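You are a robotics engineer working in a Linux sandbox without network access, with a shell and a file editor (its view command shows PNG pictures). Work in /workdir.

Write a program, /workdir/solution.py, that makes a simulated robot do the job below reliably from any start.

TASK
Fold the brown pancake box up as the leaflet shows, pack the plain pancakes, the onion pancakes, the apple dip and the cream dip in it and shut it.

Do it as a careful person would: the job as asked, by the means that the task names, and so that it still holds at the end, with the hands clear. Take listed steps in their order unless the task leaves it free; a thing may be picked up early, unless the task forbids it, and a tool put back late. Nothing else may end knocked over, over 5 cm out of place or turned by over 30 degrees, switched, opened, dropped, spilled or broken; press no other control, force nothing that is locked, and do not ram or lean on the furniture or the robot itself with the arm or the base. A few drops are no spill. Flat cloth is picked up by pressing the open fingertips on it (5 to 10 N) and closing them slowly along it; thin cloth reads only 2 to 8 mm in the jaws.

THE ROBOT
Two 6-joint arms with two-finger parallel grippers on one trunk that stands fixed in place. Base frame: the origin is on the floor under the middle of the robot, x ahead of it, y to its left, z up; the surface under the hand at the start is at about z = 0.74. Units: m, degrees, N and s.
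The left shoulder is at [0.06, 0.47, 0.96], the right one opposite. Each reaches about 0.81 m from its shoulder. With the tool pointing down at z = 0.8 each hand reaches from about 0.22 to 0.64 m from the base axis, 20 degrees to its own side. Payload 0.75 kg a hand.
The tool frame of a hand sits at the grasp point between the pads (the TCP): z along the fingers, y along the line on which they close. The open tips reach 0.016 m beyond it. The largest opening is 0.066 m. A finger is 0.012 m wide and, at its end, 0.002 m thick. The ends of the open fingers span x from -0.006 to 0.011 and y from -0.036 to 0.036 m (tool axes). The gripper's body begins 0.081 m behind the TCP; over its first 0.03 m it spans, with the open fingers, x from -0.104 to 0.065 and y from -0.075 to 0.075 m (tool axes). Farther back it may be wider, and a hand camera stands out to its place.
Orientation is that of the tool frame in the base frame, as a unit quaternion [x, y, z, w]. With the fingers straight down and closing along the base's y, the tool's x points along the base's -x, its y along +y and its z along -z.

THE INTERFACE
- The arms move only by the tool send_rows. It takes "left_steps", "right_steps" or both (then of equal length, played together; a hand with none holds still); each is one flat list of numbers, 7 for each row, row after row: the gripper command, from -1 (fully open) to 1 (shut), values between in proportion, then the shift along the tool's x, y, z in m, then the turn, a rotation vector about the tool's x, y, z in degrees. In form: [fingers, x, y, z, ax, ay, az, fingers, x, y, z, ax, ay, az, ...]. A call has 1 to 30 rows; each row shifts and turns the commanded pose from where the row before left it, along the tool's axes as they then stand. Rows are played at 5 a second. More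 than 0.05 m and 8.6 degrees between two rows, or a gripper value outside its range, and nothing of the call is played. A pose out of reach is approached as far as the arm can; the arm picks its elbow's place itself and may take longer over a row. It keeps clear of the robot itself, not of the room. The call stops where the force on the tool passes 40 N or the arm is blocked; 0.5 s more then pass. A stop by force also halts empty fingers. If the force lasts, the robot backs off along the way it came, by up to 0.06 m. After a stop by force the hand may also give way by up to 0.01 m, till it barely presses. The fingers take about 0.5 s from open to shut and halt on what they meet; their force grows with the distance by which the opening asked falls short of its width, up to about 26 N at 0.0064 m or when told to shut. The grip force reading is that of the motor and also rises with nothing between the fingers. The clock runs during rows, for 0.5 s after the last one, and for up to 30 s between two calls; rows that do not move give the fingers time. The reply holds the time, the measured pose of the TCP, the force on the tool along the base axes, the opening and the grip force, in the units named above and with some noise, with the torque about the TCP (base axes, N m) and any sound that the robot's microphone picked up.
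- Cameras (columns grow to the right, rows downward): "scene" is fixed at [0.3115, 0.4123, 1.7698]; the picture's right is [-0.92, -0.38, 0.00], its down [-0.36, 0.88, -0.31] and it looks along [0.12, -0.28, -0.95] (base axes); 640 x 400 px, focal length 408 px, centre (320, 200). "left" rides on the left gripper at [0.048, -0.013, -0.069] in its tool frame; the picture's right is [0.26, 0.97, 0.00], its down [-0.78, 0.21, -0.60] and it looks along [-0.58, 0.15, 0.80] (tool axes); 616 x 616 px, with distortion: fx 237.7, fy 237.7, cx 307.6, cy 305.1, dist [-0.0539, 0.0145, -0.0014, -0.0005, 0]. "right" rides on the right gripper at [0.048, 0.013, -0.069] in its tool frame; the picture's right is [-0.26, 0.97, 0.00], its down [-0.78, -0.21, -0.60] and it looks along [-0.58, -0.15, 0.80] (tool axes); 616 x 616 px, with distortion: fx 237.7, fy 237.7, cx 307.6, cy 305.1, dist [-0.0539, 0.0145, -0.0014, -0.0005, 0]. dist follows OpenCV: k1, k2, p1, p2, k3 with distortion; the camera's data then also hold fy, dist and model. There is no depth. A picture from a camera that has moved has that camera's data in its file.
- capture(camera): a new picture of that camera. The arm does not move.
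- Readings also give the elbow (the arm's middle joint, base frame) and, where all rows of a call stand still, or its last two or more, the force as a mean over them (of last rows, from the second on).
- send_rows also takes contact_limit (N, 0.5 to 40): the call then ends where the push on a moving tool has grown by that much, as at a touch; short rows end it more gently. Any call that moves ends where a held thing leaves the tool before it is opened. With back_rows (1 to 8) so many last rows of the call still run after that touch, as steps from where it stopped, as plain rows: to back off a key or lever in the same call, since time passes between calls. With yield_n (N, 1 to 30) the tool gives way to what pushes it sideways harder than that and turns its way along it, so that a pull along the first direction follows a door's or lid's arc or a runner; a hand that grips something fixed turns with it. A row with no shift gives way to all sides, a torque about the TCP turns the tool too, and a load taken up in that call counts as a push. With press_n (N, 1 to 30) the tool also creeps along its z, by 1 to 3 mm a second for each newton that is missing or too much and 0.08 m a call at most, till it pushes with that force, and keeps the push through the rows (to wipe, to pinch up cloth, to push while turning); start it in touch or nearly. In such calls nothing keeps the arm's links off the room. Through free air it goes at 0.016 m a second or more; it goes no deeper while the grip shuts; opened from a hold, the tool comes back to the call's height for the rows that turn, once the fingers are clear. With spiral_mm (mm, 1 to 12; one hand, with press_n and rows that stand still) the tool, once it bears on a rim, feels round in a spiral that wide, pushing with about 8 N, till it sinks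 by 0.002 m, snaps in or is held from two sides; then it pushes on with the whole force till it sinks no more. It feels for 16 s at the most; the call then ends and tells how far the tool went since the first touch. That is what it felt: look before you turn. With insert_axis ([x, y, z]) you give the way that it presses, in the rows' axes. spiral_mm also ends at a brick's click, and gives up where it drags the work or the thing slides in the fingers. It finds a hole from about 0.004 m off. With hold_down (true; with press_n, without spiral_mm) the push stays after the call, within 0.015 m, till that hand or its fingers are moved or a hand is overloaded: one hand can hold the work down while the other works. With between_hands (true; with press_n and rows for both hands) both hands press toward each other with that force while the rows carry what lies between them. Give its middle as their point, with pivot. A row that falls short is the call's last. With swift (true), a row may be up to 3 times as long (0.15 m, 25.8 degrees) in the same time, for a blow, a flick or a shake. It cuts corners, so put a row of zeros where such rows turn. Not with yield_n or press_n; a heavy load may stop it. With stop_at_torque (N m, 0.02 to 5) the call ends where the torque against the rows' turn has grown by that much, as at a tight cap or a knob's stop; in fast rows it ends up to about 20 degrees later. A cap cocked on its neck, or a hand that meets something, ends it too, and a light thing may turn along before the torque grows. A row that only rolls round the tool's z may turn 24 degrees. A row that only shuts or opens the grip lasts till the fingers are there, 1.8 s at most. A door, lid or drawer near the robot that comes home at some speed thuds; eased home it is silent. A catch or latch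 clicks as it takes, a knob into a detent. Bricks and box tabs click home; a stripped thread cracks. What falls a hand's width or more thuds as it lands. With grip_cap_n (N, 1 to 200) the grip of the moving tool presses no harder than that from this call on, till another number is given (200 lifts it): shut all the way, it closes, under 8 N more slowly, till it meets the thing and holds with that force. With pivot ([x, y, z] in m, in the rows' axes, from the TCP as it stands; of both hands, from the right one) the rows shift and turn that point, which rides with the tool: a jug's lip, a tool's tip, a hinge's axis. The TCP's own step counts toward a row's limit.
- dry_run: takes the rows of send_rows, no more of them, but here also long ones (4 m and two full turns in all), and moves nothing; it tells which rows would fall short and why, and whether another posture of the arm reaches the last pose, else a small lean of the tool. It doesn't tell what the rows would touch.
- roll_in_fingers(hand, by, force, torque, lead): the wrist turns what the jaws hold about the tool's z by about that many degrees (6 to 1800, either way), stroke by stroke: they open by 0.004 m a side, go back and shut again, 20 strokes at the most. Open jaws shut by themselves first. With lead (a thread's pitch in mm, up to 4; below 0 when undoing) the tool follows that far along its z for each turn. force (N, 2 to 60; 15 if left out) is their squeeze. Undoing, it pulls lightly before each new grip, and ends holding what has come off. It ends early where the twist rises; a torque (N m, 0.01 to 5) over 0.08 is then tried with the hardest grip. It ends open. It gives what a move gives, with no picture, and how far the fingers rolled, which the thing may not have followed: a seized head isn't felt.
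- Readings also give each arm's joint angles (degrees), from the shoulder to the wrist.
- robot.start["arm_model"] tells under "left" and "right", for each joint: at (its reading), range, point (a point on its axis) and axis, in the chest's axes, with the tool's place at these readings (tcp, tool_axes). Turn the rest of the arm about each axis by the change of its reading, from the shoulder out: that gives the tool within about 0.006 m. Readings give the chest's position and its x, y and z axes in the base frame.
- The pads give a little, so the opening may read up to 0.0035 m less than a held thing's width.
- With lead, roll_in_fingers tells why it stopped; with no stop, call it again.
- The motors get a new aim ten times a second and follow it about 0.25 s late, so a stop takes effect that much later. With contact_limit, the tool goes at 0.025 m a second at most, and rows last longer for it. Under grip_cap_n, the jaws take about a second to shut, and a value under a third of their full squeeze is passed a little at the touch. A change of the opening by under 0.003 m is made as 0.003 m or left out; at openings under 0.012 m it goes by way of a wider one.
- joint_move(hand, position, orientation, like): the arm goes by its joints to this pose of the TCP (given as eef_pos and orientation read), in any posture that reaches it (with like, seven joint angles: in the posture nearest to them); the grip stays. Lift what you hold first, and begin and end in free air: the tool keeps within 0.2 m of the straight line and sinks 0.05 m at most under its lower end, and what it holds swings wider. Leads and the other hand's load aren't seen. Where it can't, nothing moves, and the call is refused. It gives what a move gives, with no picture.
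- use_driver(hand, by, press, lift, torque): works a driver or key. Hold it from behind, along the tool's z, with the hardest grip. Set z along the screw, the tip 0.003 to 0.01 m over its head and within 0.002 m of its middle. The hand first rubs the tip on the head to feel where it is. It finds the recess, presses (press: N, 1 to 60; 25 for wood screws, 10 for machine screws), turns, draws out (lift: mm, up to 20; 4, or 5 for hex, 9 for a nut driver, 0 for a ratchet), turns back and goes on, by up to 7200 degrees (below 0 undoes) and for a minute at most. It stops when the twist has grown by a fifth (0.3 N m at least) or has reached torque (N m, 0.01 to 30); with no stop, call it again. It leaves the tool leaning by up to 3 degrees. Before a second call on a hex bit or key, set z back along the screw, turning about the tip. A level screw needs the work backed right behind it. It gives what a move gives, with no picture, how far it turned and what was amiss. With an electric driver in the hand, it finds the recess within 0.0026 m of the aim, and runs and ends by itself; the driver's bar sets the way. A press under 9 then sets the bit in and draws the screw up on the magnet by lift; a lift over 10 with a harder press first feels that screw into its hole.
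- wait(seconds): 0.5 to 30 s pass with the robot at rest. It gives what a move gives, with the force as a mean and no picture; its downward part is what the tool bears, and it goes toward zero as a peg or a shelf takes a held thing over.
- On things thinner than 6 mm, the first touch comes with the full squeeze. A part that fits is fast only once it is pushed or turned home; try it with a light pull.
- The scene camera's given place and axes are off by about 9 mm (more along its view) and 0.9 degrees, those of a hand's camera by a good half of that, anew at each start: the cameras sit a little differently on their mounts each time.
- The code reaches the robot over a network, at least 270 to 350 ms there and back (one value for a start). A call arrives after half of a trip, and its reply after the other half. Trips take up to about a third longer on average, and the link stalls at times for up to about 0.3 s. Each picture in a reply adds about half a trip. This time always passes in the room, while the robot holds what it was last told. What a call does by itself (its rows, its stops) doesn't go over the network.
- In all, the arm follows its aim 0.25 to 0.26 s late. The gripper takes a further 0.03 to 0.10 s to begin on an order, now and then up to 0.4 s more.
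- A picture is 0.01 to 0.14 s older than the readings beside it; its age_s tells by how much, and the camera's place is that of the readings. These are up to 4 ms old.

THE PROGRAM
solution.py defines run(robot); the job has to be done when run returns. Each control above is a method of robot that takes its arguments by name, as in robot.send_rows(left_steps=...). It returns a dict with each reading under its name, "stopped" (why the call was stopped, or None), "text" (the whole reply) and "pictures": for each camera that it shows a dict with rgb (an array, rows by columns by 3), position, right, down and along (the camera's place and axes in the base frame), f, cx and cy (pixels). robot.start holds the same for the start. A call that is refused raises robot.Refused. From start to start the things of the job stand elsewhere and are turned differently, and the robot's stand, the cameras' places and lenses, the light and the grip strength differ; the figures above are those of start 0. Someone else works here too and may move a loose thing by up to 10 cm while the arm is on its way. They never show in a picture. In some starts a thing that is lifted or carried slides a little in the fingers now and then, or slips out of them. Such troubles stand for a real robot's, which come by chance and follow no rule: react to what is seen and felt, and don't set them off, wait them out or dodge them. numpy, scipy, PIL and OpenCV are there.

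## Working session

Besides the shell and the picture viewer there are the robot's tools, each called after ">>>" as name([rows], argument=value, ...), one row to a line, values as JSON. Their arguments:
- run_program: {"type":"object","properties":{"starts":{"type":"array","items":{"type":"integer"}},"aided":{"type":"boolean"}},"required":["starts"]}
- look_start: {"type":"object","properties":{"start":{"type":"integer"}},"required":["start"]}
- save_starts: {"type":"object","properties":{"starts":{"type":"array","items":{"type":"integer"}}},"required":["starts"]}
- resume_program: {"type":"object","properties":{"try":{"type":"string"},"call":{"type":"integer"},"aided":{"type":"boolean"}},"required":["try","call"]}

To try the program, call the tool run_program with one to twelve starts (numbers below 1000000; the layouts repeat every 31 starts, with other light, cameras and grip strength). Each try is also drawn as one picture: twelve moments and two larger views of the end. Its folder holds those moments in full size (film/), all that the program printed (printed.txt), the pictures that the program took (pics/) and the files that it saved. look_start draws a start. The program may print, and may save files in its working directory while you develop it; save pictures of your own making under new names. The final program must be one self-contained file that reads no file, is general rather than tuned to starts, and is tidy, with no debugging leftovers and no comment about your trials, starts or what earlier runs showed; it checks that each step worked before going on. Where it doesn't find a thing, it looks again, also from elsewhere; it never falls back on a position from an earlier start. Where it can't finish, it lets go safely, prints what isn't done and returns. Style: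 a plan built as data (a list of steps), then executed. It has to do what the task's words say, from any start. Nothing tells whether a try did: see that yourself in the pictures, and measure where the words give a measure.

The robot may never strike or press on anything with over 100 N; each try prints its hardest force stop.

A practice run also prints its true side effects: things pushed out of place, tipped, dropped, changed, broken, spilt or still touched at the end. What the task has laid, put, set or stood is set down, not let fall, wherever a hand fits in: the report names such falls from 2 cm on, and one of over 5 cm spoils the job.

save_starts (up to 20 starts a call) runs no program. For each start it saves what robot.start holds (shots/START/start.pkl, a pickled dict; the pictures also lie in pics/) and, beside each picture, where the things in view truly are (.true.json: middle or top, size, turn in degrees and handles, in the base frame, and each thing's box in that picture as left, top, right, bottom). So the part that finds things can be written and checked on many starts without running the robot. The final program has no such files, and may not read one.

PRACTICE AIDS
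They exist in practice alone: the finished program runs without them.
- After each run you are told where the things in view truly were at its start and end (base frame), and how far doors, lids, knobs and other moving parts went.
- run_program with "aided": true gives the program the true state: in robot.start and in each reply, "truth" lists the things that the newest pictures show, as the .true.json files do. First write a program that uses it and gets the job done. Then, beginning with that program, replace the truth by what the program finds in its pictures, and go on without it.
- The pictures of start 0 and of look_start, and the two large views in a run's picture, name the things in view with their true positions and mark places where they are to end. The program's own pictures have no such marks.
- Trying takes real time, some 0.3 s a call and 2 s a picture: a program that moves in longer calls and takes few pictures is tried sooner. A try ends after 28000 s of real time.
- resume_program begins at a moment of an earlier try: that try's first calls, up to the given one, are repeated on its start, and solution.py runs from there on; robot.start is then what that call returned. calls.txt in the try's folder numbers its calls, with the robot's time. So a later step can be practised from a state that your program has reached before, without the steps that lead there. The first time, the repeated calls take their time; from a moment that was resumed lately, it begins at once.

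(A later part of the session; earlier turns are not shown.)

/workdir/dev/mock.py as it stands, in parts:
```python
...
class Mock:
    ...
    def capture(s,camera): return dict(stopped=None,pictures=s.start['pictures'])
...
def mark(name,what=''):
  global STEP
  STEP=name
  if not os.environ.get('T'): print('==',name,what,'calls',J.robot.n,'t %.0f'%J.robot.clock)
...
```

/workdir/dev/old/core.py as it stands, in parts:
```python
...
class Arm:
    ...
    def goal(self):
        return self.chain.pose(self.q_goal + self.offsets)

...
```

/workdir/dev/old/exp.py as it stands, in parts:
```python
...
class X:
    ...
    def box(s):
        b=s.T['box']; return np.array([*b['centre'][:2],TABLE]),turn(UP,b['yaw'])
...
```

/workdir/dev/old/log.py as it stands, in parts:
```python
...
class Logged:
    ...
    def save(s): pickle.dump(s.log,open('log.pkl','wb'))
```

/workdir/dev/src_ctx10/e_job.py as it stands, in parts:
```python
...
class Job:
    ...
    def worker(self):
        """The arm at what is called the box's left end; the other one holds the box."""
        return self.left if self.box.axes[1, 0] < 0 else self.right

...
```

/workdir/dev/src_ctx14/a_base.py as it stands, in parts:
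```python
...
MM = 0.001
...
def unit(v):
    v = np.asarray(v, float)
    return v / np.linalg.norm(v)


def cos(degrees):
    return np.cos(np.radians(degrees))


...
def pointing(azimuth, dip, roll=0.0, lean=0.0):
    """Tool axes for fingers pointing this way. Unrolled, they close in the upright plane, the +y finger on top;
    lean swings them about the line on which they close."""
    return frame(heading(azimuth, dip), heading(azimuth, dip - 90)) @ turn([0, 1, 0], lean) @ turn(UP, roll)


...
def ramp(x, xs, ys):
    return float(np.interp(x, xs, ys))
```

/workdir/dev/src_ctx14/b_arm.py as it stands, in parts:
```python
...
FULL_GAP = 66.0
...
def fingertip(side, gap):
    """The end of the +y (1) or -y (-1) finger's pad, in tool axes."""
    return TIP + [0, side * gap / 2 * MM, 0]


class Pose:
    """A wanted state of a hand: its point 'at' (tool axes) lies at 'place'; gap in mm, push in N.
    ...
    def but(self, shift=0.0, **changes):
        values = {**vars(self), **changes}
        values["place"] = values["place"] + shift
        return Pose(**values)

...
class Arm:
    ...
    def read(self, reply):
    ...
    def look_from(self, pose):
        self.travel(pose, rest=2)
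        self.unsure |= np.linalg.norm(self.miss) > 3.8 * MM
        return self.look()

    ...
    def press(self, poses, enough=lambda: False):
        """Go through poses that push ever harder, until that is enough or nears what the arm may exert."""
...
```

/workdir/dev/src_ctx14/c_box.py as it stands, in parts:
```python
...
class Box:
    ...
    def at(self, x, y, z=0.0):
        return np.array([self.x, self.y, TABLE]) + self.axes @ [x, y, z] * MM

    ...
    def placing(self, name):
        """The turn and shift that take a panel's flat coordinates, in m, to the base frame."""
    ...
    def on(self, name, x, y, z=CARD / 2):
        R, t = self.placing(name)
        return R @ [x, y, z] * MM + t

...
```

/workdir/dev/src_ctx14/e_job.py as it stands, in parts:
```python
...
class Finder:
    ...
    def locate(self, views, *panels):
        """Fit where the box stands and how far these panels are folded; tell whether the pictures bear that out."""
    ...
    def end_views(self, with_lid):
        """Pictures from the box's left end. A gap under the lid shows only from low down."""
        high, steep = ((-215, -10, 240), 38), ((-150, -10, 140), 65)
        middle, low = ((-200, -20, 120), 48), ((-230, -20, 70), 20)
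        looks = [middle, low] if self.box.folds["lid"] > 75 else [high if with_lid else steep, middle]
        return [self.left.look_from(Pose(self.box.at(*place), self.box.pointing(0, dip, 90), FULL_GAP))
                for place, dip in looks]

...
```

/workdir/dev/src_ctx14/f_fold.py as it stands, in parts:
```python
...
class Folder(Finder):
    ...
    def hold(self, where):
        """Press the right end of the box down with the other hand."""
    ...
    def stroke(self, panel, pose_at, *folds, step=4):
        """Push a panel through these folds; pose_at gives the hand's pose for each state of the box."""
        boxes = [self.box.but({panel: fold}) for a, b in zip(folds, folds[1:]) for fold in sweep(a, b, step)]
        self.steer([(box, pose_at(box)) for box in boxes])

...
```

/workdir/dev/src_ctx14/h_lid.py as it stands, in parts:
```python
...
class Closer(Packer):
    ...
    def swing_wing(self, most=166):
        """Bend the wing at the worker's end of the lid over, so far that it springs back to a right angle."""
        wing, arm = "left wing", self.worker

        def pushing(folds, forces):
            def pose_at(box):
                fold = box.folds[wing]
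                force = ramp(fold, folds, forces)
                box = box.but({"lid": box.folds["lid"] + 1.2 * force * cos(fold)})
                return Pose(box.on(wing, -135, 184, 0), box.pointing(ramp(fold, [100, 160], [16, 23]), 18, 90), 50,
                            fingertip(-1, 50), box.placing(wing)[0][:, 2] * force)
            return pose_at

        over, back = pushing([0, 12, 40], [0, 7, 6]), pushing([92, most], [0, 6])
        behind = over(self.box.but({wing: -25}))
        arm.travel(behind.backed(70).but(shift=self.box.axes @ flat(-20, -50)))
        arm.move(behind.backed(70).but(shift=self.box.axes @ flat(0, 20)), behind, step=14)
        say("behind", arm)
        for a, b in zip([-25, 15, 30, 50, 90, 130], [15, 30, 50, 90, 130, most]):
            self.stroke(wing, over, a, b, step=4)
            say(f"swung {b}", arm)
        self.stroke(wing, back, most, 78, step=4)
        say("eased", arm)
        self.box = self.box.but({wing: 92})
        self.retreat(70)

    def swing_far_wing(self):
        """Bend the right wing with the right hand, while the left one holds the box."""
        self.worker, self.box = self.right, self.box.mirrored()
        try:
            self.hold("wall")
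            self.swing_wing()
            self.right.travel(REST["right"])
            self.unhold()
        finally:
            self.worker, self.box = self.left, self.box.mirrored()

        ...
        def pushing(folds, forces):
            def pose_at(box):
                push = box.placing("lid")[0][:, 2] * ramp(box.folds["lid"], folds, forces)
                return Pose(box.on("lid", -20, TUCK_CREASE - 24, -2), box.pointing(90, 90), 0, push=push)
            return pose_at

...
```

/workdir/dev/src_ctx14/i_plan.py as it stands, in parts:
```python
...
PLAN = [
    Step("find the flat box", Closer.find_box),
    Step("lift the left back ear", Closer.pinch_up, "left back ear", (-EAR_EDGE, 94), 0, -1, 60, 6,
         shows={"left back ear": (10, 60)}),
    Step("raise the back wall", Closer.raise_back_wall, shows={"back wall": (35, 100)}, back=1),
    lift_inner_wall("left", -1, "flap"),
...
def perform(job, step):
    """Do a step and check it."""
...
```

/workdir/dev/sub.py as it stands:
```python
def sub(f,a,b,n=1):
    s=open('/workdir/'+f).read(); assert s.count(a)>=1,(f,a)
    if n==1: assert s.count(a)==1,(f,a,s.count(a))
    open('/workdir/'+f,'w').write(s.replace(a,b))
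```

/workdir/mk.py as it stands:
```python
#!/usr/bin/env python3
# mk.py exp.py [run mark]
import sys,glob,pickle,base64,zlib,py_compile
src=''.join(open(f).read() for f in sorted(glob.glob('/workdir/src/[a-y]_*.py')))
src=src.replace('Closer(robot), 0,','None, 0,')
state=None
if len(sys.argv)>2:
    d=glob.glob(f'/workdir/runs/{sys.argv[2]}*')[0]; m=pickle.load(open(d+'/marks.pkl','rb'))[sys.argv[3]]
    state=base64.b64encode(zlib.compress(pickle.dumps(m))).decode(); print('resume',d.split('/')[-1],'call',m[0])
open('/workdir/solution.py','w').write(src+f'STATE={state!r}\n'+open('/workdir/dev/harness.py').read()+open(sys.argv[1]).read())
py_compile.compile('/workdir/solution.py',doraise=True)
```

```bash
cd /workdir && for f in runs/0[6-8]*/printed.txt; do if grep -q "swung 166" $f; then echo $f; grep -E "swung (15|30|50|90|130|166) |eased [lr]\(-" $f | tail -14 | sed -E 's/ F\([^)]*\) op[0-9.]+ \| d\([^)]*\)//; s/(bw|fw)[~=][0-9]+ ?//g; s/tf=[0-9]+//' | cut -c1-90; fi; done | tail -130
```

```text
runs/062_start11/printed.txt
#572 swung 30 l(-127,38,109) e(3.3,-4.1,-3.8) lbe=90 liw=85 llw=34 low=90 lwt=94 rbe=90 rf
#573 swung 50 l(-119,29,108) e(2.4,-2.8,-4.3) lbe=90 liw=85 llw=52 low=90 lwt=94 rbe=90 rf
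#574 swung 90 l(-91,23,114) e(2.6,-1.8,-0.7) lbe=90 liw=85 llw=94 low=90 lwt=94 rbe=90 rfe
#575 swung 130 l(-67,40,118) e(-0.9,1.3,0.2) lbe=90 liw=85 llw=131 low=90 lwt=94 rbe=90 rf
#576 swung 166 l(-56,67,118) e(-4.7,4.8,0.5) lbe=90 liw=85 llw=164 lwt=94 l=-7 rbe=90 rfe=
#577 eased l(-104,26,114) e(-1.0,-0.0,-1.0) lbe=90 liw=85 llw=88 low=90 lwt=94 rbe=90 rfe=
#593 swung 15 r(-126,45,111) e(7.7,-9.3,-4.6) lbe=90 liw=85 llw=88 low=90 lwt=94 rbe=90 ri
#594 swung 30 r(-122,35,109) e(8.1,-10.1,-5.7) lbe=90 liw=85 llw=88 low=90 lwt=94 rbe=90 r
#595 swung 50 r(-115,28,110) e(5.8,-7.2,-4.8) lbe=90 liw=85 llw=88 low=90 lwt=94 rbe=90 ri
#596 swung 90 r(-83,16,119) e(10.9,-12.4,1.4) lbe=90 liw=85 llw=88 low=90 lwt=94 rfe=90 ri
#597 swung 130 r(-67,44,120) e(-0.6,2.4,0.4) lbe=90 liw=85 llw=88 low=90 lwt=94 l=-4 rbe=9
#598 swung 166 r(-60,75,117) e(-8.4,9.2,-0.6) lbe=90 liw=85 llw=88 low=90 lwt=94 l=-8 rbe=
#599 eased r(-102,32,115) e(0.7,1.8,-3.1) lbe=90 liw=85 llw=88 low=90 lwt=94 rbe=90 riw=86
#618 eased l(-21,16,160) e(-0.6,1.7,-0.4) llw=88 l=35 rbe=90 rfe=90 riw=84 rlw=93 row=90 r
runs/065_start18/printed.txt
#526 swung 30 l(-124,38,112) e(5.7,-5.1,-2.1) liw=84 llw=36 low=90 lwt=95 rbe=90 rfe=90 ri
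#527 swung 50 l(-116,30,111) e(4.9,-3.6,-2.9) liw=84 llw=54 low=90 lwt=95 rbe=90 rfe=90 ri
#528 swung 90 l(-87,23,116) e(6.5,-4.2,-0.5) liw=84 llw=99 low=90 lwt=95 rbe=90 rfe=90 riw
#529 swung 130 l(-63,40,119) e(3.5,-0.2,0.3) liw=84 llw=134 low=90 lwt=95 l=-3 rbe=90 rfe=
#530 swung 166 l(-54,66,119) e(-2.4,2.4,1.2) liw=84 llw=163 low=90 lwt=95 l=-6 rbe=90 rfe=
#531 eased l(-102,27,117) e(1.2,-0.8,0.4) liw=85 llw=87 low=90 lwt=95 rbe=90 rfe=90 riw=85
#547 swung 15 r(-127,45,110) e(7.4,-9.7,-5.1) liw=85 llw=87 low=90 lwt=95 rbe=90 rfe=90 ri
#548 swung 30 r(-123,35,110) e(7.1,-9.7,-5.0) liw=85 llw=87 low=90 lwt=95 rbe=90 rfe=90 ri
#549 swung 50 r(-116,27,111) e(5.5,-7.7,-4.3) tilt1 liw=84 llw=87 low=90 lwt=95 rbe=90 rfe
#550 swung 90 r(-86,16,120) e(8.3,-12.2,2.1) liw=84 llw=87 low=90 lwt=95 rbe=90 rfe=90 riw
#551 swung 130 r(-67,44,121) e(-1.1,1.8,1.0) liw=84 llw=87 low=90 lwt=95 l=-4 rbe=90 riw=8
#552 swung 166 r(-59,74,119) e(-7.0,8.5,1.2) liw=84 llw=87 low=90 lwt=95 l=-8 rbe=90 riw=8
#553 eased r(-103,29,116) e(0.1,-0.6,-1.4) liw=84 llw=87 low=90 lwt=95 rbe=90 rfe=90 riw=8
#572 eased l(-20,15,160) e(-0.0,0.1,0.2) llw=87 l=34 rbe=90 rfe=90 riw=85 rlw=93 row=90 rw
runs/068_start12/printed.txt
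#507 swung 30 l(-126,39,115) e(3.9,-4.7,1.0) lbe=90 liw=85 llw=30 low=90 lwt=94 rbe=90 rfe
#508 swung 50 l(-115,29,114) e(5.9,-4.5,0.8) lbe=90 liw=85 llw=53 low=90 lwt=94 rbe=90 rfe
#509 swung 90 l(-87,20,118) e(7.1,-6.7,2.0) lfe=90 liw=85 llw=97 low=90 lwt=94 rbe=90 rfe=
#510 swung 130 l(-62,38,122) e(4.1,-1.8,3.1) liw=85 llw=133 low=90 lwt=94 l=-3 rbe=90 rfe=
#511 swung 166 l(-52,65,121) e(-0.8,0.9,3.1) lbe=90 liw=85 llw=164 lwt=94 l=-6 rbe=90 rfe=
#512 eased l(-101,25,118) e(1.6,-2.4,1.8) lfe=90 liw=85 llw=87 low=90 lwt=94 rbe=90 rfe=90
#528 swung 15 r(-126,48,112) e(7.8,-6.8,-2.8) lbe=90 lfe=90 liw=85 llw=87 low=90 lwt=95 rb
#529 swung 30 r(-124,41,111) e(5.7,-4.8,-3.7) lbe=90 lfe=90 liw=85 llw=87 low=90 lwt=95 ri
#530 swung 50 r(-119,36,113) e(1.9,0.1,-2.5) lbe=90 lfe=90 liw=85 llw=87 low=90 lwt=95 riw
#531 swung 90 r(-84,18,119) e(10.1,-11.3,0.9) lbe=90 lfe=90 liw=85 llw=87 low=90 lwt=95 ri
#532 swung 130 r(-65,43,121) e(1.0,0.7,0.5) lbe=90 lfe=90 liw=85 llw=87 low=90 lwt=95 l=-4
#533 swung 166 r(-59,77,118) e(-7.4,10.2,0.2) lbe=90 lfe=90 liw=85 low=90 lwt=95 l=-11 rbe
#534 eased r(-102,33,118) e(0.4,2.6,0.1) lbe=90 lfe=90 liw=85 llw=87 low=90 lwt=95 riw=86 
#553 eased l(-20,14,163) e(-0.4,-0.5,2.4) llw=87 l=35 rbe=90 rfe=90 riw=86 rlw=94 row=90 r
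runs/071_start52/printed.txt
#529 swung 30 l(-128,40,110) e(1.9,-2.9,-3.9) F(-4,9,-7) op50.3 | 
#530 swung 50 l(-116,29,109) e(5.1,-4.6,-4.6) F(-4,8,-11) op50.3 | 
#531 swung 90 l(-88,21,113) e(6.4,-5.2,-3.0) F(-3,2,-8) op50.0 | 
#532 swung 130 l(-64,40,117) e(2.0,0.6,-1.4) F(-3,-4,-2) op50.0 | 
#533 swung 166 l(-54,68,116) e(-2.2,5.0,-1.9) F(-1,-7,3) op49.8 | 
#534 eased l(-102,29,113) e(0.6,1.0,-2.9) F(0,-6,6) op50.0 | 
#550 swung 15 r(-130,45,112) e(4.4,-9.3,-3.1) F(7,16,-8) op50.3 | 
#551 swung 30 r(-124,35,111) e(5.9,-10.0,-3.9) F(8,16,-9) op50.3 | 
#552 swung 50 r(-115,26,111) e(6.4,-9.5,-3.8) F(7,14,-11) op50.3 | 
#553 swung 90 r(-83,14,119) e(10.5,-15.2,0.5) F(-14,-11,4) op50.0 | 
#554 swung 130 r(-68,41,120) e(-1.5,-1.5,-0.4) F(-14,-12,5) op50.0 | 
#555 swung 166 r(-59,75,117) e(-7.3,8.6,-0.4) F(-13,-13,7) op49.6 | 
#556 eased r(-103,29,117) e(0.1,-1.0,-0.6) F(13,13,-8) op50.0 | 
#575 eased l(-20,15,157) e(-0.0,0.6,-2.8) F(-7,-10,-1) op0.0 | 
runs/072_start22/printed.txt
#541 swung 30 l(-125,38,114) e(5.3,-6.9,-0.5) F(-4,10,-11) op50.2 | 
#542 swung 50 l(-116,29,114) e(5.5,-5.9,-0.6) F(-3,9,-11) op50.2 | 
#543 swung 90 l(-86,21,119) e(7.6,-7.3,2.0) F(-3,1,-8) op49.7 | 
#544 swung 130 l(-63,40,124) e(2.9,-1.4,4.5) F(-4,-6,1) op49.5 | 
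#545 swung 166 l(-53,67,121) e(-1.1,1.4,3.7) F(-2,-7,4) op49.5 | 
#546 eased l(-101,27,120) e(1.8,-1.9,2.8) F(2,-7,4) op49.7 | 
#562 swung 15 r(-128,49,113) e(5.5,-6.5,-2.5) F(5,15,-9) op50.6 | 
#563 swung 30 r(-124,39,111) e(6.5,-7.6,-4.0) F(8,15,-11) op50.6 | 
#564 swung 50 r(-117,30,111) e(3.6,-6.0,-4.9) F(0,6,-9) op50.6 | 
#565 swung 90 r(-84,16,120) e(10.0,-13.4,1.1) F(-13,-10,4) op49.9 | 
#566 swung 130 r(-66,43,121) e(0.7,0.0,0.5) F(-13,-10,6) op49.7 | 
#567 swung 166 r(-57,74,118) e(-5.9,7.1,-0.0) F(-11,-11,7) op49.5 | 
#568 eased r(-102,32,118) e(0.8,0.6,-0.6) F(12,11,-8) op49.9 | 
#587 eased l(-20,12,163) e(-0.1,-2.5,2.7) F(-7,-10,-0) op0.0 | 
runs/073_start25/printed.txt
#585 swung 30 l(-126,38,112) e(4.5,-4.4,-1.0) F(-4,11,-9) op50.2 | 
#586 swung 50 l(-115,29,112) e(6.1,-4.5,-1.6) F(-3,9,-10) op50.2 | 
#587 swung 90 l(-87,21,115) e(6.9,-5.6,-0.5) F(-3,1,-8) op49.6 | 
#588 swung 130 l(-64,39,120) e(2.4,-0.1,1.4) F(-4,-4,-4) op49.6 | 
#589 swung 166 l(-53,67,119) e(-1.7,3.4,1.8) F(-2,-9,5) op49.3 | 
#590 eased l(-102,27,117) e(0.5,-0.8,0.8) F(1,-7,4) op49.6 | 
#606 swung 15 r(-127,46,112) e(7.1,-8.6,-3.1) F(8,15,-8) op50.5 | 
#607 swung 30 r(-122,36,111) e(8.1,-9.3,-4.1) F(7,15,-10) op50.5 | 
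#608 swung 50 r(-116,29,110) e(4.7,-6.4,-4.9) F(5,13,-10) op50.5 | 
#609 swung 90 r(-83,14,116) e(11.1,-14.6,-1.7) F(-12,-9,5) op49.9 | 
#610 swung 130 r(-67,42,119) e(-1.0,-0.2,-1.3) F(-14,-10,6) op49.9 | 
#611 swung 166 r(-59,74,117) e(-6.9,7.3,-1.1) F(-14,-13,8) op49.6 | 
#612 eased r(-103,31,118) e(-0.0,1.0,-0.4) F(12,13,-8) op49.9 | 
#631 eased l(-20,13,162) e(0.4,-1.3,1.3) F(-8,-11,-2) op0.0 | 
runs/074_start26/printed.txt
#521 swung 30 l(-127,39,112) e(3.1,-4.4,-1.7) F(-5,8,-9) op50.0 | 
#522 swung 50 l(-117,30,112) e(3.5,-4.1,-1.8) F(-5,7,-9) op50.0 | 
#523 swung 90 l(-88,23,117) e(5.5,-3.9,0.6) F(-3,0,-7) op49.7 | 
#524 swung 130 l(-64,41,122) e(2.4,0.7,3.2) F(-4,-6,2) op49.7 | 
#525 swung 166 l(-54,69,119) e(-2.3,4.5,1.5) F(-2,-8,6) op49.7 | 
#526 eased l(-103,29,117) e(-0.3,0.4,0.3) F(-0,-6,4) op49.7 | 
#542 swung 15 r(-128,47,112) e(6.4,-7.7,-3.2) F(6,13,-9) op50.4 | 
#543 swung 30 r(-124,38,111) e(6.2,-7.4,-3.8) F(8,15,-10) op50.4 | 
#544 swung 50 r(-117,31,112) e(3.5,-5.1,-3.5) F(4,11,-10) op50.4 | 
#545 swung 90 r(-85,17,120) e(9.4,-11.9,2.0) F(-10,-7,6) op50.0 | 
#546 swung 130 r(-68,45,122) e(-1.7,3.0,2.1) F(-12,-9,5) op49.7 | 
#547 swung 166 r(-60,77,119) e(-8.2,11.0,1.6) F(-11,-11,8) op49.7 | 
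#548 eased r(-103,32,117) e(-0.1,1.3,-0.7) F(11,11,-8) op50.0 | 
#567 eased l(-21,15,160) e(-1.0,0.5,0.2) F(-7,-9,-1) op0.0 | 
runs/074_start27/printed.txt
#553 swung 30 l(-125,39,112) e(5.0,-4.3,-1.9) F(-4,10,-10) op50.4 | 
#554 swung 50 l(-116,30,111) e(5.4,-3.9,-2.7) F(-3,9,-11) op50.4 | 
#555 swung 90 l(-87,22,116) e(7.4,-5.1,-0.4) F(-3,2,-8) op50.0 | 
#556 swung 130 l(-63,41,121) e(3.8,0.6,2.4) F(-3,-5,-0) op49.8 | 
#557 swung 166 l(-52,68,119) e(-0.1,3.4,1.7) F(-1,-8,5) op49.7 | 
#558 eased l(-101,28,116) e(2.0,0.1,-0.7) F(1,-6,5) op50.0 | 
#575 swung 15 r(-128,46,111) e(6.4,-8.8,-3.9) F(8,16,-9) op50.0 | 
#576 swung 30 r(-124,36,110) e(6.2,-9.3,-4.2) F(7,15,-9) op50.0 | 
#577 swung 50 r(-117,29,110) e(3.6,-6.9,-5.1) F(6,13,-11) op50.0 | 
#578 swung 90 r(-84,16,117) e(9.9,-13.1,-0.6) F(-11,-9,3) op49.6 | 
#579 swung 130 r(-67,43,121) e(-0.2,1.1,0.6) F(-11,-11,6) op49.4 | 
#580 swung 166 r(-60,74,118) e(-8.1,8.5,0.1) F(-11,-10,8) op49.1 | 
#581 eased r(-102,31,116) e(0.3,0.9,-2.1) F(12,11,-9) op49.6 | 
#600 eased l(-21,15,160) e(-0.6,0.5,-0.6) F(-7,-10,-1) op0.0 | 
```

```bash
cd /workdir && grep -n "def steer" -B2 -A22 src/f_fold.py; grep -n "def retreat" -A10 src/f_fold.py; ls runs/092_start54/pics; python3 - <<'EOF'
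from PIL import Image
import glob
fs=sorted(glob.glob('/workdir/runs/092_start54/pics/*right.png'))[-7:-1]
print(fs)
ims=[Image.open(f).resize((462,462)) for f in fs]
W=Image.new('RGB',(462*3,462*2))
for i,im in enumerate(ims): W.paste(im,(i%3*462,i//3*462))
W.save('/workdir/pics/w54.png')
EOF
```

```text
32-
33-class Folder(Finder):
34:    def steer(self, way, **options):
35-        """Lead the working hand through pairs of the box's state and the hand's pose."""
36-        self.worker.move(*[pose for _, pose in way], **options)
37-        self.box = way[-1][0]
38-
39-    def lead(self, panel, grasp, *states, lift=0):
40-        """Take the box through these states by a panel that the left hand holds."""
41-        way = [(self.box, None)]
42-        for state in states:
43-            way += [(box, box.carry(panel, grasp).but(shift=UP * lift * MM)) for box in way[-1][0].toward(state)]
44-        self.steer(way[1:])
45-        require(self.left.opening > 0.8, f"the {panel} slipped from the fingers")
46-
47-    def approach(self, pose, run_up, ahead=0):
48-        """Bring the left hand to a pose from above the walls, the last part along its fingers."""
49-        above = pose.backed(run_up).aloft()
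50-        self.worker.travel(above.but(shift=self.box.axes @ flat(0, -ahead)))
51-        self.worker.move(above, pose.backed(run_up), pose, step=14)
52-
53-    def retreat(self, run_up):
54-        back = self.worker.goal.backed(run_up)
55-        self.worker.move(back, back.aloft(), step=16)
56-
53:    def retreat(self, run_up):
54-        back = self.worker.goal.backed(run_up)
55-        self.worker.move(back, back.aloft(), step=16)
56-
57-    def pinch_up(self, panel, edge, azimuth, side, gap, force, angle=52):
58-        """Raise a flat flap between one fingertip at its edge and one pressed down at its crease."""
59-        arm, inward, shove = self.left, heading(azimuth), 3
60-        level = np.degrees((CARD - 0.3) / gap)
61-
62-        def grasp(depth, height, tilt, push=0):
63-            axes = turn(np.cross(inward, UP), tilt) @ frame(-UP, inward * side)
670_right.json
670_right.png
673_right.json
673_right.png
675_right.json
675_right.png
677_right.json
677_right.png
680_right.json
680_right.png
682_right.json
682_right.png
684_right.json
684_right.png
686_right.json
686_right.png
688_right.json
688_right.png
690_right.json
690_right.png
692_right.json
692_right.png
700_left.json
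700_left.png
702_left.json
702_left.png
['/workdir/runs/092_start54/pics/680_right.png', '/workdir/runs/092_start54/pics/682_right.png', '/workdir/runs/092_start54/pics/684_right.png', '/workdir/runs/092_start54/pics/686_right.png', '/workdir/runs/092_start54/pics/688_right.png', '/workdir/runs/092_start54/pics/690_right.png']
```

```bash
cd /workdir && python3 - <<'EOF'
exec(open('/workdir/dev/sub.py').read())
sub('src/h_lid.py','''        """Bend the wing at the worker's end of the lid over, so far that it springs back to a right angle."""
''','''        """Bend the wing at the worker's end of the lid over, so far that it springs back to a right angle.
        Halfway the fingertip pushes less and keeps nearer the crease, since the arm gives toward the wing's edge."""
''')
sub('src/h_lid.py','''                return Pose(box.on(wing, -135, 184, 0), box.pointing(ramp(fold, [100, 160], [16, 23]), 18, 90), 50,
                            fingertip(-1, 50), box.placing(wing)[0][:, 2] * force)
''','''                place = box.on(wing, ramp(fold, [0, 60, 110, 150], [-133, -130, -130, -135]), 187, 0)
                return Pose(place, box.pointing(ramp(fold, [100, 160], [16, 23]), 18, 90), 50, fingertip(-1, 50),
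                            box.placing(wing)[0][:, 2] * force)
''')
sub('src/h_lid.py','''        over, back = pushing([0, 12, 40], [0, 7, 6]), pushing([92, most], [0, 6])
''','''        over, back = pushing([0, 12, 30, 60, 110, 145], [0, 7, 6, 4, 4, 6]), pushing([92, most], [0, 6])
''')
sub('src/h_lid.py','''        """Bend the right wing with the right hand, while the left one holds the box."""
''','''        """Bend the right wing with the right hand, by what its own camera shows, while the left one holds the box."""
''')
sub('src/h_lid.py','''            self.hold("wall")
            self.swing_wing()
''','''            self.hold("wall")
            self.locate(self.end_views(with_lid=True))
            self.swing_wing()
''')
sub('src/e_job.py','''        return [self.left.look_from(Pose(self.box.at(*place), self.box.pointing(0, dip, 90), FULL_GAP))
''','''        return [self.worker.look_from(Pose(self.box.at(*place), self.box.pointing(0, dip, 90), FULL_GAP))
''')
EOF
cat > ex/w2.py <<'EOF'
HIDE+=['ear','rim','inner','outer','wall top']
SHIFT=(0,0)
def main(j):
    global say
    for a in (j.left,j.right): a.read(j.robot.start); say('now',a)
    j.left.unsure=j.right.unsure=True
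    old=say
    def say(label,arm=None):
        if label.startswith(('swung 50','swung 90','swung 166')): j.robot.capture(camera='right')
        old(label,arm)
    sw=Closer.swing_wing
    def shifted(s,*a):
        s.box=s.box.shifted(*SHIFT); sw(s,*a)
    Closer.swing_wing=shifted
    for i in STEPS: mark(str(i),PLAN[i].what); perform(j,PLAN[i])
STEPS=[34]
EOF
python3 dev/mock.py ex/w2.py 090_start54 34 2>&1 | tail; cat > ex/w3.py <<'EOF'
def main(j):
    for i in (33,34): mark(str(i),PLAN[i].what); perform(j,PLAN[i])
EOF
python3 dev/mock.py ex/w3.py 090_start54 33 2>&1 | tail; sed -i 's/^SHIFT=.*/SHIFT=(-6,-6)/' ex/w2.py; ./mk.py ex/w2.py 090_start54 34
```

```text
== 34 bend the lid's right wing calls 0 t 0
  ! 34 r swing_wing:46/stroke:152 lid:1(finger@9/10) left wing:1(finger@9/10) LIMIT 5 [ 50.  63.  49. 102.  22.  75.]
  ! 34 r swing_wing:48/stroke:152 lid:1(finger@0/23) left wing:1(finger@0/23) LIMIT 5 [ 50.  63.  49. 102.  22.  75.]
== end  calls 30 t 70
== 33 bend the lid's left wing calls 0 t 0
  ! 33 l swing_wing:46/stroke:152 lid:0(finger@9/10) left wing:0(finger@9/10)
  ! 33 l swing_wing:48/stroke:152 lid:0(finger@0/23) left wing:0(finger@0/23)
== 34 bend the lid's right wing calls 14 t 42
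  ! 34 r swing_wing:46/stroke:152 lid:0(finger@9/10) left wing:0(finger@9/10) LIMIT 5 [ 50.  63.  50. 103.  22.  75.]
  ! 34 r swing_wing:48/stroke:152 lid:0(finger@0/23) left wing:0(finger@0/23) LIMIT 5 [ 50.  63.  50. 103.  22.  75.]
== end  calls 39 t 112
resume 090_start54 call 599
```

>>> resume_program(try="090_start54", call=599, aided=true)

```text
start 54: the program ran to its end; ended at 1595 s after 34 calls; force stops 0; side effects: none; picture: runs/093_start54/film.png
truly, at the start (base frame, m): brown pancake box middle [0.402, 0.147, 0.741], turned -58.0 degrees; plain pancakes middle [0.458, -0.313, 0.757], turned 128.0 degrees; brown pancake box inside top [0.406, 0.149, 0.743], turned -58.0 degrees; onion pancakes middle [0.484, -0.19, 0.757], turned 128.0 degrees; apple dip middle [0.408, -0.249, 0.757], turned 128.0 degrees; cream dip middle [0.534, -0.254, 0.757], turned 128.0 degrees; brown pancake box front wall middle [0.317, 0.094, 0.741], turned to 0.0 degrees (shut 90.0, open 0.0); brown pancake box right front ear middle [0.387, -0.017, 0.741], turned to -0.0 degrees (shut 90.0, open 0.0); brown pancake box left front ear middle [0.249, 0.206, 0.741], turned to -0.0 degrees (shut 90.0, open 0.0); brown pancake box right outer wall middle [0.473, 0.032, 0.741], turned to 0.0 degrees (shut 90.0, open 0.0); brown pancake box left outer wall middle [0.331, 0.261, 0.741], turned to 0.0 degrees (shut 90.0, open 0.0); brown pancake box right wall top middle [0.492, 0.002, 0.741], turned to 0.0 degrees (shut 90.0, open 0.0); brown pancake box back wall middle [0.488, 0.199, 0.741], turned to -0.0 degrees (shut 90.0, open 0.0); brown pancake box left wall top middle [0.313, 0.291, 0.741], turned to 0.0 degrees (shut 90.0, open 0.0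); brown pancake box right inner wall middle [0.51, -0.027, 0.741], turned to 0.0 degrees (shut 90.0, open 0.0); small red tray middle [0.471, -0.251, 0.746], turned 128.0 degrees
truly, at the end (base frame, m): brown pancake box middle [0.435, 0.212, 0.742], turned -85.0 degrees; plain pancakes middle [0.467, 0.249, 0.756], turned 68.0 degrees; brown pancake box inside top [0.439, 0.212, 0.743], turned -85.0 degrees; onion pancakes middle [0.475, 0.179, 0.756], turned 89.0 degrees; apple dip middle [0.405, 0.242, 0.757], turned 83.0 degrees; cream dip middle [0.414, 0.172, 0.757], turned 91.0 degrees; small red tray middle [0.471, -0.251, 0.746], turned 128.0 degrees; brown pancake box left lid wing middle [0.476, 0.308, 0.875], turned to 88.1 degrees (shut 90.0, open 0.0); brown pancake box left wall top middle [0.427, 0.312, 0.804], turned to 94.9 degrees (shut 90.0, open 0.0); brown pancake box left outer wall middle [0.426, 0.315, 0.773], turned to 89.6 degrees (shut 90.0, open 0.0); brown pancake box left inner wall middle [0.427, 0.308, 0.773], turned to 85.2 degrees (shut 90.0, open 0.0); brown pancake box tuck flap middle [0.484, 0.216, 0.952], turned to 65.1 degrees (shut 90.0, open 0.0); brown pancake box lid middle [0.507, 0.217, 0.872], turned to -1.4 degrees (shut 90.0, open 0.0); brown pancake box right lid wing middle [0.491, 0.122, 0.875], turned to 84.8 degrees (shut 90.0, open 0.0); brown pancake box front wall middle [0.366, 0.206, 0.773], turned to 89.5 degrees (shut 90.0, open 0.0); brown pancake box right wall top middle [0.443, 0.112, 0.804], turned to 93.5 degrees (shut 90.0, open 0.0)
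truly, parts that move: brown pancake box front wall turns from 90 (shut) to 0 (open) degrees: 0 at the start, 0 to 89.5 on the way, 89.5 at the end; brown pancake box right front ear turns from 90 (shut) to 0 (open) degrees: -0 at the start, -0 to 89.7 on the way, 89.6 at the end; brown pancake box left front ear turns from 90 (shut) to 0 (open) degrees: -0 at the start, -0 to 89.6 on the way, 89.6 at the end; brown pancake box right outer wall turns from 90 (shut) to 0 (open) degrees: 0 at the start, 0 to 90 on the way, 89.6 at the end; brown pancake box left outer wall turns from 90 (shut) to 0 (open) degrees: 0 at the start, 0 to 89.8 on the way, 89.6 at the end; brown pancake box right wall top turns from 90 (shut) to 0 (open) degrees: 0 at the start, 0 to 94.7 on the way, 93.5 at the end; brown pancake box back wall turns from 90 (shut) to 0 (open) degrees: -0 at the start, -0 to 89.4 on the way, 89.3 at the end; brown pancake box left wall top turns from 90 (shut) to 0 (open) degrees: 0 at the start, 0 to 94.9 on the way, 94.9 at the end
#599 now l(-365,-104,223) e(0.6,0.2,2.9) F(-0,1,4) op65.8 | d(-8,8,1) bw=89 fw=90 tf=65
#599 now r(84,-15,61) e(-1.0,0.8,-2.1) F(1,0,27) op59.6 | d(-8,8,1) bw=89 fw=90 tf=65
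== 34 bend the lid's right wing #599 t=1516 d(-8,8,1) bw=89 fw=90 tf=65
#607 hold l(86,-18,61) e(-0.0,-1.8,-1.9) F(-2,4,21) op59.8 | d(-8,8,1) bw=89 fw=90 llw=88 tf=65
  fit [2.2 2.8 0.1] 366 agree 0.99
#613 behind r(-127,88,118) e(1.2,-1.8,-0.5) F(-10,-14,6) op49.5 | d(-11,12,1) bw~89 fw~89 llw=88
#614 swung 15 r(-122,44,115) e(9.1,-11.1,-3.7) F(8,16,-10) op49.9 | d(-11,12,1) bw~91 fw~89 llw=88 rlw=35
#615 swung 30 r(-119,37,113) e(8.1,-9.7,-4.8) F(8,15,-10) op49.9 | d(-11,12,1) bw~91 fw~89 llw=88 rlw=42
#617 swung 50 r(-115,35,114) e(3.4,-4.9,-4.4) F(4,10,-9) op49.9 | d(-11,12,1) bw~91 fw~89 llw=88 rlw=50
#619 swung 90 r(-93,32,121) e(0.9,-1.9,0.4) F(-13,-10,6) op49.7 | d(-12,12,1) fw~89 llw=88 rlw=84
#620 swung 130 r(-72,49,122) e(-4.5,5.5,-0.1) F(-15,-12,6) op49.5 | d(-12,12,1) fw~89 llw=88 l=-3 rlw=119
#622 swung 166 r(-62,78,120) e(-10.4,12.0,-0.2) F(-12,-14,7) op49.3 | d(-12,12,1) bw~86 fw~89 l=-9 rlw=157
#623 eased r(-101,36,121) e(0.6,1.3,0.5) F(14,13,-9) op49.5 | d(-12,12,1) bw~89 fw~89 llw=88 rlw=85
  fit [ 0.1  1.5 -0.2] 335 agree 0.99 right wing 89 lid -1
#633 looked l(-365,-103,222) e(-0.1,0.8,2.0) F(0,2,5) op65.8 | d(-8,9,1) bw~89 fw~89 llw=88 rlw=85 tf=65
== end  #633 t=1595 d(-8,9,1) bw~89 fw~89 llw=88 rlw=85 tf=65
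```

```bash
cd /workdir && sed -i 's/^SHIFT=.*/SHIFT=(5,5)/; s/^STEPS=.*/STEPS=[34,35,36,37,38]/' ex/w2.py; ./mk.py ex/w2.py 090_start54 34
```

```text
resume 090_start54 call 599
```

>>> resume_program(try="090_start54", call=599, aided=true)

```text
start 54: the program ran to its end; ended at 1595 s after 34 calls; force stops 0; side effects: none; picture: runs/094_start54/film.png
truly, at the start (base frame, m): brown pancake box middle [0.402, 0.147, 0.741], turned -58.0 degrees; plain pancakes middle [0.458, -0.313, 0.757], turned 128.0 degrees; brown pancake box inside top [0.406, 0.149, 0.743], turned -58.0 degrees; onion pancakes middle [0.484, -0.19, 0.757], turned 128.0 degrees; apple dip middle [0.408, -0.249, 0.757], turned 128.0 degrees; cream dip middle [0.534, -0.254, 0.757], turned 128.0 degrees; brown pancake box front wall middle [0.317, 0.094, 0.741], turned to 0.0 degrees (shut 90.0, open 0.0); brown pancake box right front ear middle [0.387, -0.017, 0.741], turned to -0.0 degrees (shut 90.0, open 0.0); brown pancake box left front ear middle [0.249, 0.206, 0.741], turned to -0.0 degrees (shut 90.0, open 0.0); brown pancake box right outer wall middle [0.473, 0.032, 0.741], turned to 0.0 degrees (shut 90.0, open 0.0); brown pancake box left outer wall middle [0.331, 0.261, 0.741], turned to 0.0 degrees (shut 90.0, open 0.0); brown pancake box right wall top middle [0.492, 0.002, 0.741], turned to 0.0 degrees (shut 90.0, open 0.0); brown pancake box back wall middle [0.488, 0.199, 0.741], turned to -0.0 degrees (shut 90.0, open 0.0); brown pancake box left wall top middle [0.313, 0.291, 0.741], turned to 0.0 degrees (shut 90.0, open 0.0); brown pancake box right inner wall middle [0.51, -0.027, 0.741], turned to 0.0 degrees (shut 90.0, open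 0.0); small red tray middle [0.471, -0.251, 0.746], turned 128.0 degrees
truly, at the end (base frame, m): brown pancake box middle [0.428, 0.209, 0.742], turned -88.0 degrees; plain pancakes middle [0.463, 0.244, 0.756], turned 66.0 degrees; brown pancake box inside top [0.432, 0.209, 0.743], turned -88.0 degrees; onion pancakes middle [0.467, 0.174, 0.756], turned 86.0 degrees; apple dip middle [0.4, 0.241, 0.757], turned 80.0 degrees; cream dip middle [0.405, 0.17, 0.757], turned 88.0 degrees; small red tray middle [0.471, -0.251, 0.746], turned 128.0 degrees; brown pancake box left lid wing middle [0.469, 0.303, 0.874], turned to 88.2 degrees (shut 90.0, open 0.0); brown pancake box left wall top middle [0.425, 0.309, 0.804], turned to 94.9 degrees (shut 90.0, open 0.0); brown pancake box left outer wall middle [0.425, 0.312, 0.773], turned to 89.6 degrees (shut 90.0, open 0.0); brown pancake box left inner wall middle [0.425, 0.306, 0.773], turned to 85.3 degrees (shut 90.0, open 0.0); brown pancake box tuck flap middle [0.47, 0.21, 0.951], turned to 64.6 degrees (shut 90.0, open 0.0); brown pancake box right lid wing middle [0.496, 0.095, 0.874], turned to 5.8 degrees (shut 90.0, open 0.0); brown pancake box lid middle [0.496, 0.211, 0.872], turned to -0.4 degrees (shut 90.0, open 0.0); brown pancake box right wall top middle [0.431, 0.109, 0.804], turned to 93.5 degrees (shut 90.0, open 0.0); brown pancake box front wall middle [0.359, 0.207, 0.773], turned to 89.5 degrees (shut 90.0, open 0.0)
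truly, parts that move: brown pancake box front wall turns from 90 (shut) to 0 (open) degrees: 0 at the start, 0 to 89.5 on the way, 89.5 at the end; brown pancake box right front ear turns from 90 (shut) to 0 (open) degrees: -0 at the start, -0 to 89.7 on the way, 89.6 at the end; brown pancake box left front ear turns from 90 (shut) to 0 (open) degrees: -0 at the start, -0 to 89.6 on the way, 89.6 at the end; brown pancake box right outer wall turns from 90 (shut) to 0 (open) degrees: 0 at the start, 0 to 90 on the way, 89.6 at the end; brown pancake box left outer wall turns from 90 (shut) to 0 (open) degrees: 0 at the start, 0 to 89.7 on the way, 89.6 at the end; brown pancake box right wall top turns from 90 (shut) to 0 (open) degrees: 0 at the start, 0 to 94.7 on the way, 93.5 at the end; brown pancake box back wall turns from 90 (shut) to 0 (open) degrees: -0 at the start, -0 to 91 on the way, 90.9 at the end; brown pancake box left wall top turns from 90 (shut) to 0 (open) degrees: 0 at the start, 0 to 94.9 on the way, 94.9 at the end
#599 now l(-365,-104,223) e(0.6,0.2,2.9) F(-0,1,4) op65.8 | d(-8,8,1) bw=89 fw=90 tf=65
#599 now r(84,-15,61) e(-1.0,0.8,-2.1) F(1,0,27) op59.6 | d(-8,8,1) bw=89 fw=90 tf=65
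== 34 bend the lid's right wing #599 t=1516 d(-8,8,1) bw=89 fw=90 tf=65
#607 hold l(86,-18,61) e(0.2,-1.6,-1.8) F(-1,4,22) op60.1 | d(-8,8,1) bw=89 fw=90 llw=88 tf=65
  fit [2.5 3.1 0.1] 355 agree 0.99
#613 behind r(-128,87,118) e(0.4,-2.6,-1.1) F(-11,-15,5) op49.5 | d(-0,0,1) bw~89 fw~89 llw=88
#614 swung 15 r(-125,47,115) e(6.0,-7.5,-2.9) F(11,19,-10) op50.2 | d(-0,0,1) bw~91 fw~89 llw=88 rlw=14
#615 swung 30 r(-125,44,115) e(2.3,-2.8,-3.2) F(10,18,-10) op50.2 | d(-0,0,1) bw~91 fw~89 llw=88 rlw=18
#617 swung 50 r(-124,44,115) e(-5.7,4.8,-3.8) F(-4,5,-6) op50.2 | d(-0,0,1) bw~91 fw~89 llw=88 rlw=19
#619 swung 90 r(-108,50,122) e(-13.7,16.4,1.1) F(-15,-9,6) op50.2 | d(-1,-1,0) bw~91 fw~89 llw=88 rlw=14
#620 swung 130 r(-82,59,123) e(-14.3,16.0,0.8) F(-14,-9,7) op49.9 | d(-1,-1,0) bw~91 fw~89 llw=88 l=6 rlw=15
#622 swung 166 r(-77,95,121) e(-25.4,28.6,0.6) F(-14,-10,10) op49.5 | d(-1,-1,0) bw~89 fw~89 llw=88 l=-2 rlw=3
#623 eased r(-106,41,124) e(-4.1,6.2,3.1) F(13,16,-8) op49.9 | d(1,-6,-2) bw~91 fw~89 llw=88 rlw=10
  fit [8.5 1.8 0.9] 311 agree 0.90 right wing 92 lid 2
scan right wing 6
  fit [-0.   0.3 -0. ] 332 agree 0.98 right wing 5 lid 2
#633 looked l(-362,-115,222) e(-0.9,0.4,2.3) F(-0,1,4) op65.8 | d(-8,9,1) bw~91 fw~89 llw=88 rlw=6 tf=65
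TROUBLE the right wing stands at 5 degrees
== end  #633 t=1594 d(-8,9,1) bw~91 fw~89 llw=88 rlw=6 tf=65
```

```bash
cd /workdir && python3 - <<'EOF'
exec(open('/workdir/dev/sub.py').read())
sub('src/h_lid.py','''        Halfway the fingertip pushes less and keeps nearer the crease, since the arm gives toward the wing's edge."""
''','''        The fingertip pushes hard only until the crease gives, or it would overshoot the wing's edge."""
''')
sub('src/h_lid.py','''ramp(fold, [0, 60, 110, 150], [-133, -130, -130, -135])''','''ramp(fold, [15, 70, 110, 150], [-135, -131, -131, -135])''')
sub('src/h_lid.py','''pushing([0, 12, 30, 60, 110, 145], [0, 7, 6, 4, 4, 6])''','''pushing([0, 12, 45, 110, 145], [0, 6, 4, 4, 6])''')
sub('src/h_lid.py','''        for a, b in zip([-25, 15, 30, 50, 90, 130], [15, 30, 50, 90, 130, most]):
            self.stroke(wing, over, a, b, step=4)
            say(f"swung {b}", arm)
        self.stroke(wing, back, most, 78, step=4)
''','''        self.stroke(wing, over, -25, 45)
        say("swung 45", arm)
        onward = unit(arm.goal.push)
        arm.press([arm.goal.but(push=onward * force) for force in range(4, 13)], lambda: arm.miss @ onward > -2 * MM)
        self.stroke(wing, over, 45, 90)
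        say("swung 90", arm)
        self.stroke(wing, over, 90, most)
        say("swung 166", arm)
        self.stroke(wing, back, most, 78)
''')
EOF
sed -i "s/('swung 50',/('swung 45',/" ex/w2.py; python3 dev/mock.py ex/w3.py 090_start54 33 2>&1 | tail; ./mk.py ex/w2.py 090_start54 34
```

```text
== 33 bend the lid's left wing calls 0 t 0
  ! 33 l swing_wing:51/stroke:152 lid:0(finger@19/20) left wing:0(finger@19/20)
  ! 33 l swing_wing:53/stroke:152 lid:0(finger@0/23) left wing:0(finger@0/23)
== 34 bend the lid's right wing calls 12 t 41
  ! 34 r swing_wing:51/stroke:152 lid:0(finger@19/20) left wing:0(finger@19/20) LIMIT 5 [ 50.  63.  50. 103.  22.  75.]
  ! 34 r swing_wing:53/stroke:152 lid:0(finger@0/23) left wing:0(finger@0/23) LIMIT 5 [ 50.  63.  50. 103.  22.  75.]
== end  calls 35 t 109
resume 090_start54 call 599
```

>>> resume_program(try="090_start54", call=599, aided=true)

```text
start 54: the program ran to its end; ended at 1596 s after 34 calls; force stops 0; side effects: none; picture: runs/095_start54/film.png
truly, at the start (base frame, m): brown pancake box middle [0.402, 0.147, 0.741], turned -58.0 degrees; plain pancakes middle [0.458, -0.313, 0.757], turned 128.0 degrees; brown pancake box inside top [0.406, 0.149, 0.743], turned -58.0 degrees; onion pancakes middle [0.484, -0.19, 0.757], turned 128.0 degrees; apple dip middle [0.408, -0.249, 0.757], turned 128.0 degrees; cream dip middle [0.534, -0.254, 0.757], turned 128.0 degrees; brown pancake box front wall middle [0.317, 0.094, 0.741], turned to 0.0 degrees (shut 90.0, open 0.0); brown pancake box right front ear middle [0.387, -0.017, 0.741], turned to -0.0 degrees (shut 90.0, open 0.0); brown pancake box left front ear middle [0.249, 0.206, 0.741], turned to -0.0 degrees (shut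 90.0, open 0.0); brown pancake box right outer wall middle [0.473, 0.032, 0.741], turned to 0.0 degrees (shut 90.0, open 0.0); brown pancake box left outer wall middle [0.331, 0.261, 0.741], turned to 0.0 degrees (shut 90.0, open 0.0); brown pancake box right wall top middle [0.492, 0.002, 0.741], turned to 0.0 degrees (shut 90.0, open 0.0); brown pancake box back wall middle [0.488, 0.199, 0.741], turned to -0.0 degrees (shut 90.0, open 0.0); brown pancake box left wall top middle [0.313, 0.291, 0.741], turned to 0.0 degrees (shut 90.0, open 0.0); brown pancake box right inner wall middle [0.51, -0.027, 0.741], turned to 0.0 degrees (shut 90.0, open 0.0); small red tray middle [0.471, -0.251, 0.746], turned 128.0 degrees
truly, at the end (base frame, m): brown pancake box middle [0.427, 0.208, 0.741], turned -89.0 degrees; plain pancakes middle [0.462, 0.244, 0.756], turned 65.0 degrees; brown pancake box inside top [0.431, 0.208, 0.743], turned -89.0 degrees; onion pancakes middle [0.466, 0.173, 0.756], turned 85.0 degrees; apple dip middle [0.4, 0.241, 0.756], turned 80.0 degrees; cream dip middle [0.404, 0.17, 0.756], turned 88.0 degrees; small red tray middle [0.471, -0.251, 0.746], turned 128.0 degrees; brown pancake box left lid wing middle [0.469, 0.302, 0.874], turned to 88.2 degrees (shut 90.0, open 0.0); brown pancake box left wall top middle [0.425, 0.309, 0.804], turned to 93.8 degrees (shut 90.0, open 0.0); brown pancake box left outer wall middle [0.425, 0.312, 0.773], turned to 89.6 degrees (shut 90.0, open 0.0); brown pancake box left inner wall middle [0.425, 0.305, 0.773], turned to 85.5 degrees (shut 90.0, open 0.0); brown pancake box tuck flap middle [0.469, 0.209, 0.951], turned to 64.6 degrees (shut 90.0, open 0.0); brown pancake box right lid wing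 middle [0.494, 0.095, 0.874], turned to 8.8 degrees (shut 90.0, open 0.0); brown pancake box right wall top middle [0.43, 0.108, 0.804], turned to 93.4 degrees (shut 90.0, open 0.0); brown pancake box lid middle [0.495, 0.21, 0.872], turned to -0.3 degrees (shut 90.0, open 0.0); brown pancake box front wall middle [0.358, 0.207, 0.773], turned to 89.5 degrees (shut 90.0, open 0.0)
truly, parts that move: brown pancake box front wall turns from 90 (shut) to 0 (open) degrees: 0 at the start, 0 to 89.5 on the way, 89.5 at the end; brown pancake box right front ear turns from 90 (shut) to 0 (open) degrees: -0 at the start, -0 to 89.7 on the way, 89.6 at the end; brown pancake box left front ear turns from 90 (shut) to 0 (open) degrees: -0 at the start, -0 to 89.6 on the way, 89.6 at the end; brown pancake box right outer wall turns from 90 (shut) to 0 (open) degrees: 0 at the start, 0 to 90 on the way, 89.6 at the end; brown pancake box left outer wall turns from 90 (shut) to 0 (open) degrees: 0 at the start, 0 to 89.8 on the way, 89.6 at the end; brown pancake box right wall top turns from 90 (shut) to 0 (open) degrees: 0 at the start, 0 to 94.7 on the way, 93.4 at the end; brown pancake box back wall turns from 90 (shut) to 0 (open) degrees: -0 at the start, -0 to 91 on the way, 90.9 at the end; brown pancake box left wall top turns from 90 (shut) to 0 (open) degrees: 0 at the start, 0 to 94.9 on the way, 93.8 at the end
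#599 now l(-365,-104,223) e(0.6,0.2,2.9) F(-0,1,4) op65.8 | d(-8,8,1) bw=89 fw=90 tf=65
#599 now r(84,-15,61) e(-1.0,0.8,-2.1) F(1,0,27) op59.6 | d(-8,8,1) bw=89 fw=90 tf=65
== 34 bend the lid's right wing #599 t=1516 d(-8,8,1) bw=89 fw=90 tf=65
#607 hold l(86,-18,61) e(0.2,-1.6,-1.9) F(-2,5,20) op59.8 | d(-8,8,1) bw=89 fw=90 llw=88 tf=65
  fit [2.  2.9 0.2] 360 agree 0.99
#613 behind r(-130,89,118) e(0.7,-1.6,-1.0) F(-12,-15,5) op49.5 | d(-0,1,1) bw~89 fw~89 llw=88
#615 swung 45 r(-127,45,115) e(-5.3,4.9,-3.3) F(4,14,-9) op50.2 | d(-0,1,1) bw~91 fw~89 llw=88 rlw=17
#616 press r(-127,45,116) e(-5.0,5.0,-2.4) F(2,10,-9) op50.2 | d(-0,1,1) bw~91 fw~89 llw=88 rlw=17
#617 press r(-126,44,117) e(-4.1,3.9,-2.2) F(2,10,-8) op50.2 | d(-0,1,1) bw~91 fw~89 llw=88 rlw=18
#618 press r(-123,42,117) e(-1.3,1.2,-1.4) F(-0,8,-6) op50.2 | d(-2,-0,0) bw~91 fw~89 llw=88 rlw=24
#620 swung 90 r(-108,49,120) e(-14.3,16.7,-0.5) F(-11,-5,3) op50.2 | d(-2,-0,0) bw~91 fw~89 llw=88 rlw=17
#622 swung 166 r(-76,95,122) e(-24.6,28.7,1.3) F(-13,-11,9) op49.5 | d(-2,-0,0) bw~89 fw~89 llw=88 l=-3 rlw=5
#623 eased r(-106,40,123) e(-3.7,6.6,2.7) F(15,16,-8) op49.9 | d(1,-8,-3) bw~91 fw~89 llw=88 rlw=10
  fit [8.2 1.7 0.6] 305 agree 0.90 right wing 92 lid 2
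scan right wing 9
  fit [0.  0.2 0. ] 329 agree 0.98 right wing 8 lid 2
#633 looked l(-362,-116,222) e(-1.1,0.4,2.3) F(-0,1,4) op65.8 | d(-7,8,0) bw~91 fw~89 llw=88 rlw=9 tf=65
TROUBLE the right wing stands at 8 degrees
== end  #633 t=1596 d(-7,8,0) bw~91 fw~89 llw=88 rlw=9 tf=65
```

```bash
cd /workdir && python3 - <<'EOF'
exec(open('/workdir/dev/sub.py').read())
sub('src/h_lid.py','''ramp(fold, [15, 70, 110, 150], [-135, -131, -131, -135])''','''ramp(fold, [45, 80, 110, 150], [-135, -131, -131, -135])''')
sub('src/h_lid.py','''                box = box.but({"lid": box.folds["lid"] + 1.2 * force * cos(fold)})
''','''                box = box.but({"lid": box.folds["lid"] + ramp(fold, [60, 130], [2.0, 1.2]) * force * cos(fold)})
''')
EOF
./mk.py ex/w2.py 090_start54 34
```

```text
resume 090_start54 call 599
```

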